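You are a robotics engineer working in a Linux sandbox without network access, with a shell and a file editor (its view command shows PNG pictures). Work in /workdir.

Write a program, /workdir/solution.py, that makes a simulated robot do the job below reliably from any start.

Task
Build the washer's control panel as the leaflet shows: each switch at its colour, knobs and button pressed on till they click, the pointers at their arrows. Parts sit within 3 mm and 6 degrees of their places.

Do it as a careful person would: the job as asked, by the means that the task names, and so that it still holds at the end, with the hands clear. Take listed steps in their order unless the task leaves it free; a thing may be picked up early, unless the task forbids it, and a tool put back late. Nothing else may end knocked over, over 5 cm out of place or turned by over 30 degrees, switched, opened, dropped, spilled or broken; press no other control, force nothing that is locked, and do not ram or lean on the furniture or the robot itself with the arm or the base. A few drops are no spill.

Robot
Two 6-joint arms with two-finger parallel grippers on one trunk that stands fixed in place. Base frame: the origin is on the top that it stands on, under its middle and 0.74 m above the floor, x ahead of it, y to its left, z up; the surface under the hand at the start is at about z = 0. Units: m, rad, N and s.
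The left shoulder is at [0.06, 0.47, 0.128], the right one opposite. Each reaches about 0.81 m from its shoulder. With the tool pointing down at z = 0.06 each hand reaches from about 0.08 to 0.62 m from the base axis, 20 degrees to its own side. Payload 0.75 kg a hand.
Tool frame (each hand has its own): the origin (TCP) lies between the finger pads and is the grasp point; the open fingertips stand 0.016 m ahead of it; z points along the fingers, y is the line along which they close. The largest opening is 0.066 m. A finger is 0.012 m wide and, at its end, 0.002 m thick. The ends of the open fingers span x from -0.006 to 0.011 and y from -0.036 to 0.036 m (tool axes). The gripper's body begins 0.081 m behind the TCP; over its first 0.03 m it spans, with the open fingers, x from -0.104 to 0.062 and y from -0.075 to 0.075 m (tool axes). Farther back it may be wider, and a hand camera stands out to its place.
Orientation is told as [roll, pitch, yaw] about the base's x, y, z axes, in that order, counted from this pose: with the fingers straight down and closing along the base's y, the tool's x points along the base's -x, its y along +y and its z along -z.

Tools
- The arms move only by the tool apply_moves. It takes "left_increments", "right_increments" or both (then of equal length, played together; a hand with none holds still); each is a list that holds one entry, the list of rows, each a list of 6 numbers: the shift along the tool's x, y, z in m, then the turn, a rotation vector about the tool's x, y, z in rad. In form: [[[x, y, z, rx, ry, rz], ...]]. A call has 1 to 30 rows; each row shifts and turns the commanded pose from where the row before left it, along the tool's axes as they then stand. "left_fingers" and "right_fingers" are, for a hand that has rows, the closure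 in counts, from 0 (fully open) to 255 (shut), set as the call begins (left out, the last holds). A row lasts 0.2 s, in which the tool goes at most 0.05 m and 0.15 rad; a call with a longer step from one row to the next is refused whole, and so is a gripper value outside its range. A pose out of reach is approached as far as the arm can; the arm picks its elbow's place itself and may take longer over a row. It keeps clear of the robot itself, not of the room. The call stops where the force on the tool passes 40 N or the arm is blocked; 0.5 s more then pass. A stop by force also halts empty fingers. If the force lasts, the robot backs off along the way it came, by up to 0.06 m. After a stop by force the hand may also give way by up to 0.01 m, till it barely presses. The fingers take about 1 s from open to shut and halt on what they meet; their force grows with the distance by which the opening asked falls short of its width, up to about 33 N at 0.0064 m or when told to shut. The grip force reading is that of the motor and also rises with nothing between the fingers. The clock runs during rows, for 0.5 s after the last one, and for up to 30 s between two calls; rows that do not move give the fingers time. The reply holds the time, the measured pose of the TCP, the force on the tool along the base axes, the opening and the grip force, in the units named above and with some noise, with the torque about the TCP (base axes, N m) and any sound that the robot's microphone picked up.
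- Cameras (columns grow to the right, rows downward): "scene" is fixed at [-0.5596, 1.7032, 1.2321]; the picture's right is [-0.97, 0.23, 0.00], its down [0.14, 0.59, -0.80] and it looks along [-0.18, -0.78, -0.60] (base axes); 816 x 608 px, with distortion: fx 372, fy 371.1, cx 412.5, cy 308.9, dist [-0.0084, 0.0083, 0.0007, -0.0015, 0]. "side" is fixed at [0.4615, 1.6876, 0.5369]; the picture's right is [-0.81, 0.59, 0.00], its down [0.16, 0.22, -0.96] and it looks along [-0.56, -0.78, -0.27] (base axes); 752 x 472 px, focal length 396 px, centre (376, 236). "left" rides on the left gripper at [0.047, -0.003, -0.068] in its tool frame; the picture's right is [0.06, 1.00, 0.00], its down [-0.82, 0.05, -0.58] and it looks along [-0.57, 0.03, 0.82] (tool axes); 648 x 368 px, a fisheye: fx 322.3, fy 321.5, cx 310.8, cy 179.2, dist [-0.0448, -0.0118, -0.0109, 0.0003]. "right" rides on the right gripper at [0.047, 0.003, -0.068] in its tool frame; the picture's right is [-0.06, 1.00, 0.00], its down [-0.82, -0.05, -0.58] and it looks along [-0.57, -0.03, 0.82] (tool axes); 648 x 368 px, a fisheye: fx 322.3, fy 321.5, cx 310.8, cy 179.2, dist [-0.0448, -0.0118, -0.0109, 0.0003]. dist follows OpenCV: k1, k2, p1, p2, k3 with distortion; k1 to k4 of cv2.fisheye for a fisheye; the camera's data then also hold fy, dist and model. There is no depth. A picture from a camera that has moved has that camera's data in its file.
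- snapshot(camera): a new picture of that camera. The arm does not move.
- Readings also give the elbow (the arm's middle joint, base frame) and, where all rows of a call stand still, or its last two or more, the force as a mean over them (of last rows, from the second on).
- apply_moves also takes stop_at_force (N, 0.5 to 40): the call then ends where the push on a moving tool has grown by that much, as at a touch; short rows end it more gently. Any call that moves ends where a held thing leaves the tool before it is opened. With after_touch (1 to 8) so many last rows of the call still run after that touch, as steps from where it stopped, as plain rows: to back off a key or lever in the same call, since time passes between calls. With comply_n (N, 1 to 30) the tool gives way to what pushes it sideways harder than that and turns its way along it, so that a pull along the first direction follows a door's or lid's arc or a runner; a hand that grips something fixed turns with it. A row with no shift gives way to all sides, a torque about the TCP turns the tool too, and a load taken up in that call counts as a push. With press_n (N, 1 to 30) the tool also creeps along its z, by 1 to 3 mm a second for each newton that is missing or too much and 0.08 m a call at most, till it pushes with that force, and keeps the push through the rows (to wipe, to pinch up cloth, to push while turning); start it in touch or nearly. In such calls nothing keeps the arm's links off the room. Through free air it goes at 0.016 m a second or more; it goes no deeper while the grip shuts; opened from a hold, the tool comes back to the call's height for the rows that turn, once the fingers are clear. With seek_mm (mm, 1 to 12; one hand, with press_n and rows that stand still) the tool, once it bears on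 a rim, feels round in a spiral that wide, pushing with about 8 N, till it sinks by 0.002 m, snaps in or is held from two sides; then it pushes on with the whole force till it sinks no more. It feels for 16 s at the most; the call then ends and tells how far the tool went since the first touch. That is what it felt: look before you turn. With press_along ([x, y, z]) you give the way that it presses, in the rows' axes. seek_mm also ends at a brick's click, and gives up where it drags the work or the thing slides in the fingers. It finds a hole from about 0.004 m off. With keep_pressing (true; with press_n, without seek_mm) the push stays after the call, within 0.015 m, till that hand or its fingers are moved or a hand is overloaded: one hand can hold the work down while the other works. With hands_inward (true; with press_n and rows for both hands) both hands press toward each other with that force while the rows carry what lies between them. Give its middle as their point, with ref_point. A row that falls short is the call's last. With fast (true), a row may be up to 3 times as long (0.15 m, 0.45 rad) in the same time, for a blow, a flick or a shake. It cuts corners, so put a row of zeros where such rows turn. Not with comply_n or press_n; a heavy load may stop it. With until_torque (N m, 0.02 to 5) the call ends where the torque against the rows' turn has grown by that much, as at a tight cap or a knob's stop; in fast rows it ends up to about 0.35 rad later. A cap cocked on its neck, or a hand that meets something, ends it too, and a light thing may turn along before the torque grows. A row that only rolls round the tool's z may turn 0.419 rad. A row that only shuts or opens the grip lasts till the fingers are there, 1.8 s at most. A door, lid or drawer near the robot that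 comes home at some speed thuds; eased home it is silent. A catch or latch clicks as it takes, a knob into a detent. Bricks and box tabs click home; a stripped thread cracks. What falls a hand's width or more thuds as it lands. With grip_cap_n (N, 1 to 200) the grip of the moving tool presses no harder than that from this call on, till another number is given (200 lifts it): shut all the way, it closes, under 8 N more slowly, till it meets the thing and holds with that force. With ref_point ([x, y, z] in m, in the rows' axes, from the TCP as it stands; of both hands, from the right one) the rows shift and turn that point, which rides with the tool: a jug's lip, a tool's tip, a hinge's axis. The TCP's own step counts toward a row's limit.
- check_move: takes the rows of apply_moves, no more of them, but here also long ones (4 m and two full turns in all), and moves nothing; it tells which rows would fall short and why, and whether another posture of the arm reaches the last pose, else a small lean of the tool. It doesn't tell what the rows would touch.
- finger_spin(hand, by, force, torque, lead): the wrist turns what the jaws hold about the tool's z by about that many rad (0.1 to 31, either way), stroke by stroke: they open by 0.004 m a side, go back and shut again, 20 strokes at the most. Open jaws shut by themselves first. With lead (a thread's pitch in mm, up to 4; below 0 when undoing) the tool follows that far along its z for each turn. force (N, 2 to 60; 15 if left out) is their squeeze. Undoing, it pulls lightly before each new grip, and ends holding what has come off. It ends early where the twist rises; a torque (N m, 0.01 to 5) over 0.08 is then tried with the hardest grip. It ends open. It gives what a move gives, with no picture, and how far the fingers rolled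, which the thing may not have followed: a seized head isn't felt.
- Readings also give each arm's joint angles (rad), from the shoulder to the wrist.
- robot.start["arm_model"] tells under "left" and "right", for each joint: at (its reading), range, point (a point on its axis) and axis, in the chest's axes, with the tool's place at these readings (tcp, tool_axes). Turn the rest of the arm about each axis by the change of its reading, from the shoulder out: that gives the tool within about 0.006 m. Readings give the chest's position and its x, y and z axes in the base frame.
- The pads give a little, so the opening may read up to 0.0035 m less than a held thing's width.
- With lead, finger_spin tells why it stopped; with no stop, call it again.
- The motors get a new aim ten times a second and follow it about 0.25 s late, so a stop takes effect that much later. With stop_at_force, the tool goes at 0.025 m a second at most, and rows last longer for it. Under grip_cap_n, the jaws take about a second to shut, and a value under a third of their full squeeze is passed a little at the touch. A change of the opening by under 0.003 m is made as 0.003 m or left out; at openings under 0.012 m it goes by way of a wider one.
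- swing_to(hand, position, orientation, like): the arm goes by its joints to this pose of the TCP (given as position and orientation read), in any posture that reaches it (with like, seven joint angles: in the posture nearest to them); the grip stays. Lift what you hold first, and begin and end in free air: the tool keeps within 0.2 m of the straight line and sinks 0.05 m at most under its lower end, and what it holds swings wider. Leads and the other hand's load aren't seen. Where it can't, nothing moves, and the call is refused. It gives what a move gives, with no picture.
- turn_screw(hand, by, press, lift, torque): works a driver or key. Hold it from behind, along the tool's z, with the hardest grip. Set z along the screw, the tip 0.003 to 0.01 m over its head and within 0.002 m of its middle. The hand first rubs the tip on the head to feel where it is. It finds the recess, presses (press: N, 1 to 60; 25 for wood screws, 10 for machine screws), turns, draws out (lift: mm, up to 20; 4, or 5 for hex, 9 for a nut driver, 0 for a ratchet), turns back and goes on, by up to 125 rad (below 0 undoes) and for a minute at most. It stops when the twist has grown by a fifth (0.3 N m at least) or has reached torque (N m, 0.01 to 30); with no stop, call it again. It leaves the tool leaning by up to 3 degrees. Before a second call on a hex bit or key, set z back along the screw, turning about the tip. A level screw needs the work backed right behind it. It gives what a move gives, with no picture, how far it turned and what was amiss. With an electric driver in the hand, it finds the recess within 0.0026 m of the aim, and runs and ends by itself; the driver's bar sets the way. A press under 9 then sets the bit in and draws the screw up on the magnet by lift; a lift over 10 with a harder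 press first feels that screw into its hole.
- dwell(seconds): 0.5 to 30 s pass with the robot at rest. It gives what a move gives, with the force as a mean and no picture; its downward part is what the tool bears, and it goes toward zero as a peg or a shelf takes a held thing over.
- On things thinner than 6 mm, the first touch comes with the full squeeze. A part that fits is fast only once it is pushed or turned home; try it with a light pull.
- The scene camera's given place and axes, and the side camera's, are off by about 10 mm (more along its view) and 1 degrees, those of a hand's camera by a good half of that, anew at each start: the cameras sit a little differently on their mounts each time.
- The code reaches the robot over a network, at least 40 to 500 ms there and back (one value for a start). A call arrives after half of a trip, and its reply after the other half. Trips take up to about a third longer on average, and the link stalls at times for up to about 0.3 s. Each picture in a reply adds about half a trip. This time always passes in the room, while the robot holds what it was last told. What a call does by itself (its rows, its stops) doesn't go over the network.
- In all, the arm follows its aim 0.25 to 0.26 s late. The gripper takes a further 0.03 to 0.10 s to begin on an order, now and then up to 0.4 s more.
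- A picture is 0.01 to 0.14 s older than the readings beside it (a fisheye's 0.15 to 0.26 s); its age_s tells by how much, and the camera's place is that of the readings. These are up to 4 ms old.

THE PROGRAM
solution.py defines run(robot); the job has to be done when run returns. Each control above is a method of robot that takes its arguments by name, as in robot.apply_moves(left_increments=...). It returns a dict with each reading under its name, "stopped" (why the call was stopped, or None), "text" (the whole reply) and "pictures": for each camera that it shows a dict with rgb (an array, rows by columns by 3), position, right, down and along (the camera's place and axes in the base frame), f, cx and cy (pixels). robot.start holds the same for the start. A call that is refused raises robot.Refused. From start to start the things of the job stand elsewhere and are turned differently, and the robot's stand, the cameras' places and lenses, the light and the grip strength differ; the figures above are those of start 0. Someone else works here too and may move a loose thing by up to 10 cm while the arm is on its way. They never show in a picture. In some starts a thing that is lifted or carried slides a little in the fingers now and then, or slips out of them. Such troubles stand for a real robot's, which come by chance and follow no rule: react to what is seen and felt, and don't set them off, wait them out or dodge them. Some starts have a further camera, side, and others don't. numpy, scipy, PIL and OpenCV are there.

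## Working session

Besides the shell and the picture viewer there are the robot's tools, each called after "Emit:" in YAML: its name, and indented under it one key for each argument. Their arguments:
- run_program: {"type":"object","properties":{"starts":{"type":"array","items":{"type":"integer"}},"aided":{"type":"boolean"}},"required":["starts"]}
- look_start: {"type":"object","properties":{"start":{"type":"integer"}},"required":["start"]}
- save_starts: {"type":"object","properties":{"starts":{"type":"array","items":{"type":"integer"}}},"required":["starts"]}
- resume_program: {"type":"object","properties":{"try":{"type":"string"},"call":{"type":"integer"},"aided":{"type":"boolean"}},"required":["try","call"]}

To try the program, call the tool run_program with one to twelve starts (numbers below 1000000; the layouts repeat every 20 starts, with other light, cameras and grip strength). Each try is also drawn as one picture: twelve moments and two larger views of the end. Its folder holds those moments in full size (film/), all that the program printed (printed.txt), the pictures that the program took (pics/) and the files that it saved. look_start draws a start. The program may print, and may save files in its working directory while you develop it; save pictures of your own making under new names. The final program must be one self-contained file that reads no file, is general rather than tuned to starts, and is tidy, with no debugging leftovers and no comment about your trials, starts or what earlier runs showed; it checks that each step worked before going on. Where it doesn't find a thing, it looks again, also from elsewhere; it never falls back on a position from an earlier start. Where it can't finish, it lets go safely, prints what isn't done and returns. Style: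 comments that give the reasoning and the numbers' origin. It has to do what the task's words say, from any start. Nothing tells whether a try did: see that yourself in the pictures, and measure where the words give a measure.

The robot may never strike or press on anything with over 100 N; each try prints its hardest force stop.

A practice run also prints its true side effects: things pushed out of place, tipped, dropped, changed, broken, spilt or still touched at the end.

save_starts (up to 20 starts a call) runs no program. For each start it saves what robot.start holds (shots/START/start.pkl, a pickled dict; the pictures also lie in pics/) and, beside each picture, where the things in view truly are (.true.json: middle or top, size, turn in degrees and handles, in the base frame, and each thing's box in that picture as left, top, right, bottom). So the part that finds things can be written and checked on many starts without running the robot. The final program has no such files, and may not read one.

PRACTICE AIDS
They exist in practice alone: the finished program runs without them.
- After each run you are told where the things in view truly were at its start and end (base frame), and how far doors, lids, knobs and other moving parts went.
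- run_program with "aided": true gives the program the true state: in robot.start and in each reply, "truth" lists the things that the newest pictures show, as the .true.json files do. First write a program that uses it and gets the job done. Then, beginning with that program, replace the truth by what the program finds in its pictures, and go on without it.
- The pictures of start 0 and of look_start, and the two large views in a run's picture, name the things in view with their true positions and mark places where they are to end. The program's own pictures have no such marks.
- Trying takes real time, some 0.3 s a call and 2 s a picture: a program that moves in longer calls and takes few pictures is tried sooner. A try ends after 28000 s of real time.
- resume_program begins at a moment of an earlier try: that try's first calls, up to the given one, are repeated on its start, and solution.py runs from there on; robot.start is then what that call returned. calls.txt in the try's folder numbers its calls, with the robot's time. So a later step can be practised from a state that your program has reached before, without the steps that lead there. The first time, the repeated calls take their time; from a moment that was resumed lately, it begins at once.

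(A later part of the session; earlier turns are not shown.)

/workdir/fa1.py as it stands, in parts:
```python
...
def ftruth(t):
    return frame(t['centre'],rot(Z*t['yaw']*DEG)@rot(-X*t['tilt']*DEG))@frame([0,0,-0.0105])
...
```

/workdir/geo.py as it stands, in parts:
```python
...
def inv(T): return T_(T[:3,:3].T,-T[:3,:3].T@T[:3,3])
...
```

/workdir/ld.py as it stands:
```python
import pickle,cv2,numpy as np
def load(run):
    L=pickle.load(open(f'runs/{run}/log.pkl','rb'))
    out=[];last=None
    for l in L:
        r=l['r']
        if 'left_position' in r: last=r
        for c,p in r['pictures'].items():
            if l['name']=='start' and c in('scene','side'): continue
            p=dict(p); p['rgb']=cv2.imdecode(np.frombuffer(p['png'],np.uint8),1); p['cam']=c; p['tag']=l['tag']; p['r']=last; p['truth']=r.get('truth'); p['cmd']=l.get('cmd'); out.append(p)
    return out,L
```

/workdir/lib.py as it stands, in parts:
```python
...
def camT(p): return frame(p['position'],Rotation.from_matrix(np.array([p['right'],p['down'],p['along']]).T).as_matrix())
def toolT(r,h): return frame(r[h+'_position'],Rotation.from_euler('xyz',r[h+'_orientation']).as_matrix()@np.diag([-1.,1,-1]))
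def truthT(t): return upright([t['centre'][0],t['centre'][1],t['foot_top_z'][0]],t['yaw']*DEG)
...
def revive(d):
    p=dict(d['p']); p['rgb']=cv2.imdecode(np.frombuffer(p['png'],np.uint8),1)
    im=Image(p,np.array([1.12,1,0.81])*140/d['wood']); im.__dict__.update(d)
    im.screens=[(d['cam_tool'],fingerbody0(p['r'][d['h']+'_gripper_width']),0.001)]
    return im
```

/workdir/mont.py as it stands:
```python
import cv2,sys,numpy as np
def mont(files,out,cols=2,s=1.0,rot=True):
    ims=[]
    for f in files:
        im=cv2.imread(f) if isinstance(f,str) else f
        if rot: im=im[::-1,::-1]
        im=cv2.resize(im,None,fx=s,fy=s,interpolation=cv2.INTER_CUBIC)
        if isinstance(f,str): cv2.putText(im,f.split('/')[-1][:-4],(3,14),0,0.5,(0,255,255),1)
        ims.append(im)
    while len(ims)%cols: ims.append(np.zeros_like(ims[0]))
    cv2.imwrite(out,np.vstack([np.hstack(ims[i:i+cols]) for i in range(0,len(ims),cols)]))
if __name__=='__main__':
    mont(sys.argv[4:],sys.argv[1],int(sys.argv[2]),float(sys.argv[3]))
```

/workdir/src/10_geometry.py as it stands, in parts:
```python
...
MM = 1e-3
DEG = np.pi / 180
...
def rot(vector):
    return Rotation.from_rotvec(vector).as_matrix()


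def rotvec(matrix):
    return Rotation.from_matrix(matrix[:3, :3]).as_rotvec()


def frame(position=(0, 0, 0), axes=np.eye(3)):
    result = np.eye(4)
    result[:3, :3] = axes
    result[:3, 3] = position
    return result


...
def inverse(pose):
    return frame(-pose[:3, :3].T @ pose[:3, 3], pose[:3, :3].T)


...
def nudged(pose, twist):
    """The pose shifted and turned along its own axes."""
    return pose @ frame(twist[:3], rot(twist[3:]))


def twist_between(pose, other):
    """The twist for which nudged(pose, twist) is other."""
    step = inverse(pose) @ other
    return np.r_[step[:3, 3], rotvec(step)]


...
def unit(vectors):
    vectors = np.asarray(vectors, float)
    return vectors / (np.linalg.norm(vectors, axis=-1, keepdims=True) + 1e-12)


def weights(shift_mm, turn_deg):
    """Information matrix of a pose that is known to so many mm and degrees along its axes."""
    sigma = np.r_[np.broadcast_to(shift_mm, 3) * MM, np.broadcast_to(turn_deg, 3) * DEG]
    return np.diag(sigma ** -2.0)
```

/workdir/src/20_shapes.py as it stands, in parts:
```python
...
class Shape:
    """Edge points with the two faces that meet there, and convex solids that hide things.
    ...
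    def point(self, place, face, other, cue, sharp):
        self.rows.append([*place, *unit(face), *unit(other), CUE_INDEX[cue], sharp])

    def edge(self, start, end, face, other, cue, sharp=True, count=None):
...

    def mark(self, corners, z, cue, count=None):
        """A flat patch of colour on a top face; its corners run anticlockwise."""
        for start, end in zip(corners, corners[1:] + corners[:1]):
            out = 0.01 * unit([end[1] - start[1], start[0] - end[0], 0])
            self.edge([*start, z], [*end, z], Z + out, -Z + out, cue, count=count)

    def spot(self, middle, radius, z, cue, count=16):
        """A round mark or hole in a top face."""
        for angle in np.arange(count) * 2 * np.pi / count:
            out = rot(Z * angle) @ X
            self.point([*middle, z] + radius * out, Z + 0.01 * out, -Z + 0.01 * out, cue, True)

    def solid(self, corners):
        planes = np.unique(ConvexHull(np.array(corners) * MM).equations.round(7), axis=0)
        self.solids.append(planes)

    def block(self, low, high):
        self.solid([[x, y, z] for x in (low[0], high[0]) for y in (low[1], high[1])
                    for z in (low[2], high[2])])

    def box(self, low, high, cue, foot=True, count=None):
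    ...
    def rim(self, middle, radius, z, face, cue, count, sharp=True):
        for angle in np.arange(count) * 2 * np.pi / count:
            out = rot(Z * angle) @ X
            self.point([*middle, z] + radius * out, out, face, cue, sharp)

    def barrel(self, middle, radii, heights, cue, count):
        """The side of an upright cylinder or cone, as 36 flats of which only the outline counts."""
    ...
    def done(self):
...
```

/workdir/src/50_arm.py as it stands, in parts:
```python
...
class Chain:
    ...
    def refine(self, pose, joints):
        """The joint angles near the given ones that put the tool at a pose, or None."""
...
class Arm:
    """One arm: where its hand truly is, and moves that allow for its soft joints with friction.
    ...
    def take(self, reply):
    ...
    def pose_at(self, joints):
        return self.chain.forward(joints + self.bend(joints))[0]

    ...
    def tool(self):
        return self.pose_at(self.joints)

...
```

```bash
cd /workdir && cat > src/25_parts.py <<'E'
# ---------------------------------------------------------------------------
# The parts, in mm, as measured from close views. Each frame lies under the middle of the part,
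# z up and y toward the panel's back: the side of the terminals, the lip and the arrows.
# ---------------------------------------------------------------------------

SLOTS = {"blue": -100, "red": -48, "black": 8, "yellow": 63, "green": 108}
PLATE_TOP, POCKET_TOP, WALL_TOP, PIN_X = 6, 14, 32.7, 132
SWITCH_TOP, SHAFT_TOP = 22.3, 42.5
FASCIA_TOP, LIP_Y, LIP_TOP = 3, 39, 21
# Radius and height of what goes on the shafts.
CAPS = {"small knob": (14.4, 20), "large knob": (18.3, 20), "button": (10.8, 16)}


def switch_half_width(colour):
    return 9.7 if colour == "green" else 13.9


def chassis_shape():
    shape = Shape()
    for colour, x in SLOTS.items():
        half = switch_half_width(colour) + 0.4
        shape.mark([(x - half, -39.9), (x + half, -39.9), (x + half, -22), (x - half, -22)],
                   PLATE_TOP, colour, count=12)
        # The pocket's walls shine along their tops; the back wall has a gap for the terminals.
        half += 3.4
        shape.trace([(x - 8, 15.7), (x - half, 15.7), (x - half, -15.7), (x + half, -15.7),
                     (x + half, 15.7), (x + 8, 15.7)], POCKET_TOP, "white")
        shape.block((x - half, -15.7, PLATE_TOP), (x + half, 15.7, POCKET_TOP))
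    for side in (-1, 1):
        shape.edge((-136, side * 45.8, PLATE_TOP), (136, side * 45.8, PLATE_TOP), Z, side * Y, "grey", count=80)
        near, far = sorted([side * 127.3, side * 137.7])
        shape.box((near, -39.7, PLATE_TOP), (far, 39.7, WALL_TOP), "grey", foot=False, count=16)
        shape.barrel((side * PIN_X, 0), (3, 3), (WALL_TOP + 1, 39), "any", 4)
    return shape.done()


def switch_shape(colour):
    shape = Shape()
    half = switch_half_width(colour)
    shape.box((-half, -11.7, 0), (half, 11.7, SWITCH_TOP), colour, count=14)
    shape.barrel((0, 0), (4.3, 4.3), (SWITCH_TOP, 29.4), "any", 2)
    shape.rim((0, 0), 4.3, SWITCH_TOP, -Z, "any", 14, sharp=False)
    shape.barrel((0, 0), (2.9, 2.9), (30, SHAFT_TOP - 2), "any", 8)
    shape.rim((0, 0), 2.4, SHAFT_TOP - 1, Z, "any", 12, sharp=False)
    shape.trace([(6.2, 13), (6.2, 22.2), (-6.2, 22.2), (-6.2, 13)], 2.8, "yellow")
    return shape.done()


def fascia_shape():
    shape = Shape(spacing=3)
    for colour, x in SLOTS.items():
        shape.spot((x, 0), 5.15, FASCIA_TOP, "any", 12)
        if colour != "green":
            shape.mark([(x, 21), (x + 3.9, 28.3), (x - 3.9, 28.3)], FASCIA_TOP, "teal", count=3)
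    end, front, back, lip = 139.8, -41.8, 41.8, 36
    for side in (-1, 1):
        x = side * end
        shape.spot((side * PIN_X, 0), 3.2, FASCIA_TOP, "any", 8)
        shape.edge((x, front, FASCIA_TOP), (x, lip, FASCIA_TOP), Z, side * X, "grey", sharp=False)
        shape.edge((x, front, 0), (x, back, 0), -Z, side * X, "grey", sharp=False)
        shape.edge((x, lip, FASCIA_TOP), (x, lip, LIP_TOP), -Y, side * X, "grey", sharp=False)
        shape.edge((x, back, 0), (x, back, LIP_TOP), Y, side * X, "grey", sharp=False)
    for y, z, face, other in [(front, FASCIA_TOP, Z, -Y), (front, 0, -Z, -Y), (lip, LIP_TOP, Z, -Y),
                              (back, LIP_TOP, Z, Y), (back, 0, -Z, Y)]:
        shape.edge((-end, y, z), (end, y, z), face, other, "grey", sharp=z == LIP_TOP)
    shape.block((-end, front, 0), (end, back, FASCIA_TOP))
    shape.block((-end, lip, 0), (end, back, LIP_TOP))
    return shape.done()


def cap_shape(kind):
    shape = Shape()
    radius, height = CAPS[kind]
    # The tops are bevelled, and the outline keeps about 1 mm under the full height.
    top, bevel = height - 1, 2
    cue = "teal" if kind == "button" else "grey"
    shape.barrel((0, 0), (radius, radius), (0, top - bevel), cue, 10)
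    shape.barrel((0, 0), (radius, radius - bevel), (top - bevel, top), cue, 0)
    for angle in np.arange(60) * 6 * DEG:
        out = rot(Z * angle) @ X
        shape.point(radius * out, out, -Z, cue, False)
        shape.point(radius * out + (top - bevel) * Z, out, out + Z, cue, False)
        shape.point((radius - bevel) * out + top * Z, out + Z, Z, cue, False)
    if kind != "button":
        shape.mark([(-1.5, 1), (1.5, 1), (1.5, radius - 1), (-1.5, radius - 1)], top + 0.3, "teal")
    return shape.done()


def fingers_shape(width):
    """The fingers in the tool frame: the edges that the hand's camera sees of them, and their bulk."""
    shape = Shape()
    for side in (-1, 1):
        def place(x, y, z):
            return np.array([x, side * (width / MM / 2 + y), z])

        for start, end, out, count in [((-1, -0.26, 16), (9, -0.26, 16), Z, 10),
                                       ((-0.93, 0, 16), (-18.3, 4.63, -34), -side * Y, 30),
                                       ((9.26, 2.25, 16), (16.4, 16.85, -19), X + side * Y + Z, 25)]:
            start, end = place(*start), place(*end)
            along, toward = unit(end - start), np.array([47, 0, -68]) - start
            toward = unit(toward - along * (toward @ along))
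            aside = np.cross(along, toward)
            aside *= 0.01 * np.sign(aside @ out)
            shape.edge(start, end, toward + aside, -toward + aside, "black", count=count)
        shape.solid([place(*corner) for corner in [
            (-1, -0.3, 16), (9.3, -0.3, 16), (9.3, 2.3, 16), (-1, 2.3, 16), (-30, 7.5, -68), (18, 5, -40),
            (20, 24, -36), (10, 45, -75), (-30, 45, -75)]])
        shape.solid([place(x, y, z) for y in (4, 26)
                     for x, z in [(10, -36), (21, -39), (25, -44), (25, -52), (20, -60), (10, -75)]])
    return shape.done()


E
python3 - <<'E'
s=open('/workdir/src/20_shapes.py').read()
old=s[s.index('    def mark('):s.index('    def spot(')]
new='''    def trace(self, corners, z, cue, count=None):
        """A line of edges on a level face, with the colour on its left."""
        for start, end in zip(corners, corners[1:]):
            out = 0.01 * unit([end[1] - start[1], start[0] - end[0], 0])
            self.edge([*start, z], [*end, z], Z + out, -Z + out, cue, count=count)

    def mark(self, corners, z, cue, count=None):
        """A flat patch of colour; its corners run anticlockwise."""
        self.trace(corners + corners[:1], z, cue, count)

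'''
open('/workdir/src/20_shapes.py','w').write(s.replace(old,new))
E
cat > c2.py <<'E'
from lib import *
from fa1 import ftruth
class R0:
    def __init__(s,start): s.start=start
SH={'panel chassis':chassis_shape(),'printed fascia':fascia_shape(),'small knob':cap_shape('small knob'),'large knob':cap_shape('large knob'),'start button':cap_shape('button'),**{c+' switch':switch_shape(c) for c in SLOTS}}
def tpose(t):
    if 'fascia' in t['name']: return ftruth(t)
    return truthT(t)@frame([0,-0.0052 if 'switch' in t['name'] else 0,0])
if __name__=='__main__':
    ALL=pickle.load(open('c1.pkl','rb')); OUT={}
    for st in ALL:
        L=pickle.load(open(f'runs/004_start{st}/log.pkl','rb')); A={h:Arm(R0(L[0]['r']),h) for h in('left','right')}; S=[]
        for d in ALL[st]:
            if d['tag'] in('wall','') or d['tag'].startswith('fing'): continue
            im=revive(d); q=A[d['h']].chain.refine(camT(d['p'])@d['given'],d['joints'])
            for t in d['truth']:
                if t['name'] not in SH: continue
                P=inverse(im.base_cam)@tpose(t)
                if np.linalg.norm(P[:3,3])>(0.4 if 'chassis' in t['name'] else 0.33): continue
                f=Fit(im,SH[t['name']],P,P,weights([4,4,3],[1,1,2]),(8,5,3,2,2))
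                if f.match>0.6 and f.size>35: S.append(dict(h=d['h'],q=q,T=f.pose,I=f.information,name=t['name'],key=(t['name'],tuple(t['centre'])),t=tpose(t),tag=d['tag'],m=d['cam_tool'],match=f.match,size=f.size,dq=q-d['joints']))
        OUT[st]=(S,L[0]['r']); print(st,len(S),np.abs([s['dq'] for s in S]).mean(0)*1e3)
    pickle.dump(OUT,open('c2.pkl','wb'))
E
time python3 c2.py
cat > c3.py <<'E'
from lib import *
from c2 import R0
OUT=pickle.load(open('c2.pkl','rb'))
kinds=['chassis','switch','small','large','button','fascia']
kind=lambda n:[i for i,k in enumerate(kinds) if k in n][0]
def solve(arm,S,extra):
    keys=sorted({s['key'] for s in S}); T0={s['key']:s['t'] for s in S}; m0=S[0]['m']; n=30
    for s in S:
        cov=np.linalg.inv(s['I']+weights(30,10)); s['W']=np.linalg.cholesky(np.linalg.inv(cov+np.linalg.inv(weights(0.25,0.08)))).T
    cache={}
    def res(x,raw=False):
        k=x[:8].tobytes()+x[20:30].tobytes()
        if k not in cache:
            arm.offsets=x[:6]*DEG; arm.sag=np.r_[0,x[6:8],x[26:28]*extra,0]*DEG/0.3
            cache[k]=[inverse(arm.pose_at(s['q']+extra*x[20:26]*DEG*(s['q']-arm.chain.at))) for s in S]
        m=nudged(m0,x[8:14]*[MM,MM,MM,DEG,DEG,DEG]); P={k:nudged(T0[k],x[n+6*i:n+6*i+6]*[MM,MM,MM,DEG,DEG,DEG]) for i,k in enumerate(keys)}
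        E=[]
        for s,b in zip(S,cache[k]):
            T=s['T'].copy(); T[:3,3]*=1+x[14+kind(s['name'])]/100; E.append(twist_between(T,m@b@P[s['key']]))
        if raw: return E
        pr=np.concatenate([[.7,.7,.1,.05,.05,1] if 'fascia' not in k[0] else [1,1,1,1,1,1] for k in keys])
        return np.concatenate([s['W']@e for e,s in zip(E,S)]+[x[:6]/[1.5,1,1,4,4,4],x[6:8]/1,x[8:14]/[.6,.6,.7,.4,.4,.4],x[14:20]/2,x[20:30],x[n:]/pr])
    r=least_squares(res,np.zeros(n+6*len(keys)),max_nfev=6); return r.x,res(r.x,True),r.cost
for st,(S,start) in OUT.items():
    for h in('left','right'):
        arm=Arm(R0(start),h); SS=[s for s in S if s['h']==h]
        for extra in(0,1):
            x,E,c=solve(arm,SS,extra)
            print(st,h,len(SS),'cost %.0f'%c,'off',x[:6],'sag',x[6:8],'mount',x[8:14],'scale',x[14:20],x[20:28] if extra else '')
E
time python3 c3.py
```

```text
1 140 [1.91 2.92 4.03 1.48 2.48 2.66]
3 116 [1.67 1.77 2.15 1.16 1.2  1.9 ]
6 134 [1.26 1.59 2.18 1.19 1.79 1.65]
16 135 [2.36 2.92 3.81 1.57 2.31 3.41]
1 left 63 cost 98 off [-0.42 -0.16  0.18  0.97  0.02  0.87] sag [0.06 0.03] mount [ 1.52  0.64  0.69 -0.26 -0.06  0.01] scale [-0.21 -0.44 -0.41 -0.22  0.   -0.  ] 
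1 left 63 cost 94 off [-0.43 -0.03  0.1   0.98  0.03  0.85] sag [-0.07  0.18] mount [ 1.54  0.61  0.53 -0.27 -0.05  0.01] scale [-0.26 -0.48 -0.43 -0.27  0.   -0.  ] [ 0.02  0.1  -0.03 -0.06  0.    0.02  0.08 -0.06]
1 right 77 cost 148 off [ 0.38  0.85 -0.99 -1.64  1.74 -4.17] sag [-0.19  0.21] mount [ 1.12  0.02 -0.45  0.07  0.08  0.04] scale [0.3  0.   0.21 0.64 0.62 0.09] 
1 right 77 cost 116 off [ 0.37  0.86 -1.02 -1.67  1.74 -4.15] sag [ 0.11 -0.13] mount [1.14 0.02 0.88 0.07 0.1  0.04] scale [ 0.16 -0.    0.17  0.52  0.52  0.03] [-0.25 -0.35  0.03  0.07 -0.19 -0.02 -0.31 -0.49]
3 left 65 cost 168 off [-0.08  0.46 -0.2  -0.06 -0.15  4.6 ] sag [-0.14  0.07] mount [ 0.32  1.1   1.01 -0.14  0.13  0.05] scale [ 0.19  0.2   0.   -0.    0.    0.  ] 
3 left 65 cost 156 off [-0.09  0.37  0.12 -0.06 -0.16  4.59] sag [-0.19  0.04] mount [ 0.45  1.02  0.37 -0.17  0.13  0.05] scale [-0.11 -0.09  0.    0.    0.    0.  ] [-0.01 -0.08 -0.22 -0.3  -0.12  0.01 -0.02  0.3 ]
3 right 51 cost 216 off [ 0.68 -0.27  0.78 -0.54 -2.25 -1.57] sag [ 0.12 -0.17] mount [0.93 0.16 0.49 0.06 0.41 0.02] scale [ 0.33  0.    0.03 -0.23  0.2  -0.32] 
3 right 51 cost 197 off [ 0.67 -0.24  1.11 -0.55 -2.05 -1.59] sag [-0.02 -0.51] mount [0.89 0.2  0.02 0.04 0.4  0.02] scale [ 0.48 -0.    0.08 -0.02  0.3  -0.28] [ 0.15  0.26  0.04  0.55  0.16 -0.    0.78  1.12]
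6 left 61 cost 136 off [-0.98 -0.02  0.1   2.56 -0.26  2.81] sag [-0.06  0.02] mount [ 0.73  0.77  0.3  -0.09  0.21  0.03] scale [-0.18 -0.17 -0.    0.    0.   -0.  ] 
6 left 61 cost 99 off [-0.94 -0.11  0.62  2.55 -0.15  2.73] sag [-0.24 -0.02] mount [ 0.81  0.66 -0.85 -0.12  0.21  0.03] scale [-0.2  -0.34  0.    0.   -0.    0.  ] [ 0.21  0.19 -0.14  0.33  0.27  0.01  1.09  1.22]
6 right 73 cost 107 off [ 1.06  0.4  -0.6  -2.22  0.15 -2.55] sag [0.09 0.13] mount [0.99 0.09 0.01 0.05 0.13 0.03] scale [ 0.07 -0.31 -0.33  0.21 -0.01 -0.18] 
6 right 73 cost 98 off [ 1.07  0.36 -0.35 -2.22 -0.06 -2.53] sag [0.09 0.13] mount [ 1.09  0.1  -0.08  0.05  0.13  0.03] scale [-0.04 -0.46 -0.49  0.06 -0.11 -0.34] [ 0.03 -0.18 -0.19 -0.04 -0.19  0.01 -0.03 -0.19]
16 left 72 cost 226 off [ 1.16  0.16  0.22 -1.9  -1.33  1.42] sag [-0.1  -0.02] mount [ 1.89  0.23  0.73 -0.18  0.05  0.01] scale [-0.18 -0.05  0.   -0.72  0.   -0.  ] 
16 left 72 cost 192 off [ 1.16  0.1   0.39 -1.89 -1.48  1.41] sag [-0.25  0.41] mount [ 1.95  0.21  0.04 -0.23  0.03  0.01] scale [-0.38 -0.34 -0.   -0.73 -0.   -0.  ] [-0.01 -0.04 -0.26 -0.56 -0.17  0.02 -0.17 -0.27]
16 right 63 cost 126 off [ 0.57  0.68 -0.85 -2.22  1.29 -0.09] sag [-0.25  0.29] mount [ 1.24 -0.17 -0.92  0.02  0.04  0.  ] scale [0.29 0.   0.05 0.31 0.03 0.21] 
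16 right 63 cost 107 off [ 0.59  0.74 -1.15 -2.23  1.37 -0.1 ] sag [-0.13  0.23] mount [ 1.15 -0.17 -0.29  0.01  0.05  0.  ] scale [ 0.48 -0.    0.34  0.48  0.21  0.51] [-0.06  0.03  0.25  0.31  0.03 -0.01  0.27 -0.35]
real	0m21.982s
user	0m21.884s
sys	0m0.248s

real	1m16.472s
user	1m24.463s
sys	0m0.128s
```

```bash
cd /workdir && cat > an8.py <<'E'
from lib import *
from c2 import R0
np.set_printoptions(precision=1,suppress=True,linewidth=220)
for st in (1,16):
    L=pickle.load(open(f'runs/004_start{st}/log.pkl','rb')); h='left'; a=Arm(R0(L[0]['r']),h); T0=inverse(camT(L[0]['r']['pictures'][h]))@toolT(L[0]['r'],h); D=[]
    for i,l in enumerate(L[1:]):
        r=l['r']
        if l['name']=='apply_moves':
            if h+'_increments' in l['kw']: a.take(r); t=r['time_s']
        elif h in r['pictures']:
            p=r['pictures'][h]; tool=camT(p)@T0; D.append(np.r_[(a.chain.refine(tool,a.joints)-a.joints)*1e3,(tool[:3,3]-a.tool[:3,3])*1e3,p['age_s']*10,a.wound*1e3])
            if st==1 and len(D)<14 or l['tag'].startswith('fing'): print(l['tag'][:6],D[-1],r['taken'] if len(D)<3 else '',t)
    print(np.mean(D,0),np.std(D,0))
E
python3 an8.py
```

```text
survey [  0.6  -2.3   0.9   0.3   1.2   1.   -0.7  -0.    0.5   2.5  -2.4 -18.1   5.4   3.7   2.7  -4.7]  5.9
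survey [ 0.8 -1.   0.2 -0.  -0.2  0.8 -0.3 -0.1  0.3  2.3  1.8  7.6 -9.2  2.7  2.5  2. ]  8.7
chassi [-3.  -0.6  1.2  0.9 -1.1 -2.8  0.9  0.7 -0.1  2.4  1.6 12.7  8.1 -2.2 -2.9 -6.2]  11.9
chassi [ 0.1 -0.4  0.9 -0.  -0.7 -1.3 -0.1  0.1 -0.1  2.4  2.8 10.8 -7.8  2.4  0.3  8.6]  14.7
chassi [-3.7  2.8 -4.6  1.8  0.7 -5.   1.7  0.2 -0.1  2.3 -2.5 12.6 -5.4 -4.3 -1.3 -6.8]  18.6
chassi [-1.5  0.1 -2.  -0.6  1.9 -1.7  0.7  0.5  0.5  2.5  1.7 11.8 -5.6  2.4  1.6  1.6]  21.5
chassi [ -3.4  -1.7   3.5   3.1  -3.7  -5.4   0.5   0.8  -0.3   2.2  -3.  -15.1   6.4   0.2  -2.9  -1.9]  23.9
chassi [ 1.9  3.8 -6.1  0.4  3.5  2.  -0.8 -1.  -0.2  2.3  3.  10.1 -7.5 -0.7  2.9  5.7]  28.1
blue s [-3.   4.4 -4.8  2.2  1.6 -3.2  1.1  0.6 -0.3  2.3 -1.5 -7.9 -9.3  1.6  2.6 -0.8]  32.7
blue s [  4.    1.7  -1.   -1.6   1.3   4.   -0.3  -1.   -0.2   2.2   2.3 -12.5   7.4   2.8  -2.5   9.6]  37.4
blue s [ 4.9  5.8 -9.3 -2.6  5.8  6.3  1.3 -1.9  0.3  2.4 -1.7  9.3 -8.9  3.7  2.6 14.3]  41.3
red sw [  1.9   8.  -10.4   1.1   5.7   0.7   1.7  -1.4   0.1   2.4   2.7 -17.2   5.8  -3.5   1.6  -7.3]  52.0
red sw [-4.4  4.3 -2.3  2.6 -0.6 -6.3  1.   0.7 -0.2  2.3 -2.6 -9.6  8.4  3.8 -3.1 11.4]  56.6
fing90 [ 3.8  5.6 -8.4 -0.4  4.2  4.4  0.2 -2.2  0.4  2.3 -1.4  6.1 -1.2  1.  -2.2 -0.1]  116.5
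fing16 [ 3.9  5.  -8.1 -1.   4.2  5.2  0.2 -2.1  0.5  2.5 -3.5  5.9 -8.5  2.1  2.4  3.2]  119.2
fing25 [ 3.5  6.7 -9.8 -1.   5.7  5.   0.4 -2.2  0.4  2.4 -2.5  6.1  0.4  2.  -2.3  2.8]  122.0
fing0 [  3.4   7.7 -11.5  -1.1   7.9   3.6   0.5  -2.2   0.4   2.5  -1.    4.8  -3.4   3.4   2.6   8.9]  125.2
[ 0.9  3.4 -4.5  0.2  2.2  0.8  0.5 -0.7  0.1  2.4  0.1  0.1 -1.7  0.8  0.2  2.3] [ 3.2  3.7  5.   1.8  3.1  4.2  0.9  1.1  0.3  0.1  2.5 11.2  6.9  2.3  2.4  5.7]
fing90 [ -5.6   5.9  -8.5   4.    3.2  -7.    2.2  -0.4   0.1   1.7  -3.9 -15.7   2.9   3.1  -1.6   2.9]  122.7
fing16 [ -4.8   5.5  -8.5   2.4   2.6  -6.6   2.3  -0.6   0.3   1.9  -3.4 -15.2   1.1   2.8   0.4   6.2]  125.3
fing25 [ -5.6   5.   -6.6   4.2   0.8  -8.3   2.   -0.4  -0.1   1.9   0.2 -14.4   5.6  -1.8  -2.8   1.4]  128.1
fing0 [-4.7  4.5 -6.3  2.8  0.7 -6.7  2.  -0.5  0.1  1.9  0.6  1.5  3.2 -2.6 -2.7 -0.4]  131.7
[-3.1  2.5 -2.9  1.2  0.2 -3.8  1.3  0.1 -0.1  1.8 -1.7 -4.  -1.  -0.1  0.2  1.8] [ 2.3  3.1  4.4  1.6  2.3  3.   0.7  0.7  0.2  0.1  6.6 16.3  7.6  3.7  2.9 10.6]
```

```bash
cd /workdir && cat > an9.py <<'E'
from lib import *
np.set_printoptions(precision=2,suppress=True,linewidth=220)
for st in (1,3,6,16):
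  for h in('left','right'):
    P,L=load(f'004_start{st}'); P=[p for p in P if p['cam']==h]
    A=[];b=[];Rr=[]
    for p in P:
        T=toolT(p['r'],h); C=camT(p); A.append(np.hstack([T[:3,:3],np.eye(3)])); b.append(C[:3,3]-T[:3,3]); Rr.append(rotvec(T[:3,:3].T@C[:3,:3]))
    A=np.vstack(A);b=np.concatenate(b)*1e3; x=np.linalg.lstsq(A,b,rcond=None)[0]; r=(b-A@x).reshape(-1,3)
    print(st,h,x,'res',r.std(0),'first',r[0],'rot std',np.degrees(np.std(Rr,0)))
E
python3 an9.py
```

```text
1 left [ 47.05  -2.87 -68.49   0.83  -0.79   0.25] res [0.19 0.18 0.16] first [ 0.41 -0.01  0.08] rot std [0.08 0.07 0.04]
1 right [ 47.07   2.82 -68.69   0.38  -0.13  -1.1 ] res [0.16 0.14 0.18] first [ 0.22 -0.02 -0.19] rot std [0.07 0.06 0.05]
3 left [ 47.07  -2.83 -68.49  -0.33  -1.02   0.25] res [0.16 0.11 0.12] first [-0.04 -0.13 -0.04] rot std [0.07 0.07 0.04]
3 right [ 47.05   2.81 -68.35  -0.    -0.36  -0.69] res [0.18 0.17 0.15] first [-0.06  0.16  0.04] rot std [0.09 0.05 0.05]
6 left [ 47.04  -2.81 -68.66   0.12  -0.95   0.06] res [0.14 0.16 0.12] first [-0.1  -0.01  0.09] rot std [0.06 0.05 0.04]
6 right [ 47.09   2.82 -68.6    0.22  -0.26  -0.81] res [0.15 0.14 0.15] first [-0.01 -0.    0.1 ] rot std [0.06 0.05 0.04]
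16 left [ 47.06  -2.84 -68.41   1.17  -0.16   0.36] res [0.13 0.16 0.14] first [-0.15 -0.28  0.24] rot std [0.05 0.05 0.04]
16 right [ 47.07   2.82 -68.71   0.44   0.09  -1.13] res [0.15 0.11 0.16] first [ 0.35 -0.06  0.07] rot std [0.06 0.05 0.03]
```

```bash
cd /workdir && sed -i "s/S.append(dict(h=d\['h'\],q=q,/S.append(dict(h=d['h'],q=d['joints'],/" c2.py && sed -i 's/for extra in(0,1)/for extra in(0,)/' c3.py && python3 c2.py >/dev/null && python3 c3.py
```

```text
1 left 63 cost 81 off [-0.44  0.03  0.15  1.04  0.08  0.82] sag [-0.02 -0.05] mount [ 0.53 -0.08  0.68 -0.22  0.02  0.01] scale [-0.22 -0.46 -0.36 -0.1  -0.    0.  ] 
1 right 77 cost 138 off [ 0.35  0.98 -0.83 -1.62  1.68 -4.23] sag [-0.19  0.05] mount [ 0.58 -0.15  0.73  0.03  0.18  0.04] scale [0.29 0.   0.22 0.62 0.61 0.07] 
3 left 65 cost 157 off [ 0.12  0.41 -0.21 -0.07 -0.09  4.64] sag [-0.12  0.  ] mount [ 0.65 -0.12  0.77 -0.14  0.13  0.05] scale [ 0.28  0.29 -0.   -0.    0.    0.  ] 
3 right 51 cost 195 off [ 0.65 -0.19  0.72 -0.58 -2.26 -1.57] sag [ 0.09 -0.07] mount [ 0.89 -0.12  0.71  0.1   0.33  0.02] scale [ 0.33 -0.    0.05 -0.26  0.29 -0.33] 
6 left 61 cost 121 off [-0.89 -0.04  0.18  2.53 -0.32  2.86] sag [-0.05 -0.06] mount [ 0.64 -0.07  0.14 -0.1   0.11  0.03] scale [-0.17 -0.12  0.   -0.   -0.   -0.  ] 
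6 right 73 cost 98 off [ 1.03  0.55 -0.7  -2.26  0.12 -2.5 ] sag [0.04 0.2 ] mount [ 0.81 -0.19  0.33  0.13  0.09  0.02] scale [ 0.11 -0.32 -0.28  0.29  0.01 -0.17] 
16 left 72 cost 209 off [ 1.07  0.23  0.18 -1.89 -1.25  1.37] sag [-0.14 -0.07] mount [ 1.01 -0.21  0.21 -0.17  0.1   0.01] scale [-0.16 -0.06 -0.   -0.7  -0.   -0.  ] 
16 right 63 cost 129 off [ 0.53  1.02 -0.97 -2.21  1.27 -0.14] sag [-0.41  0.37] mount [ 0.64 -0.18 -0.16  0.05  0.17  0.  ] scale [ 0.31 -0.    0.06  0.33  0.06  0.18] 
```

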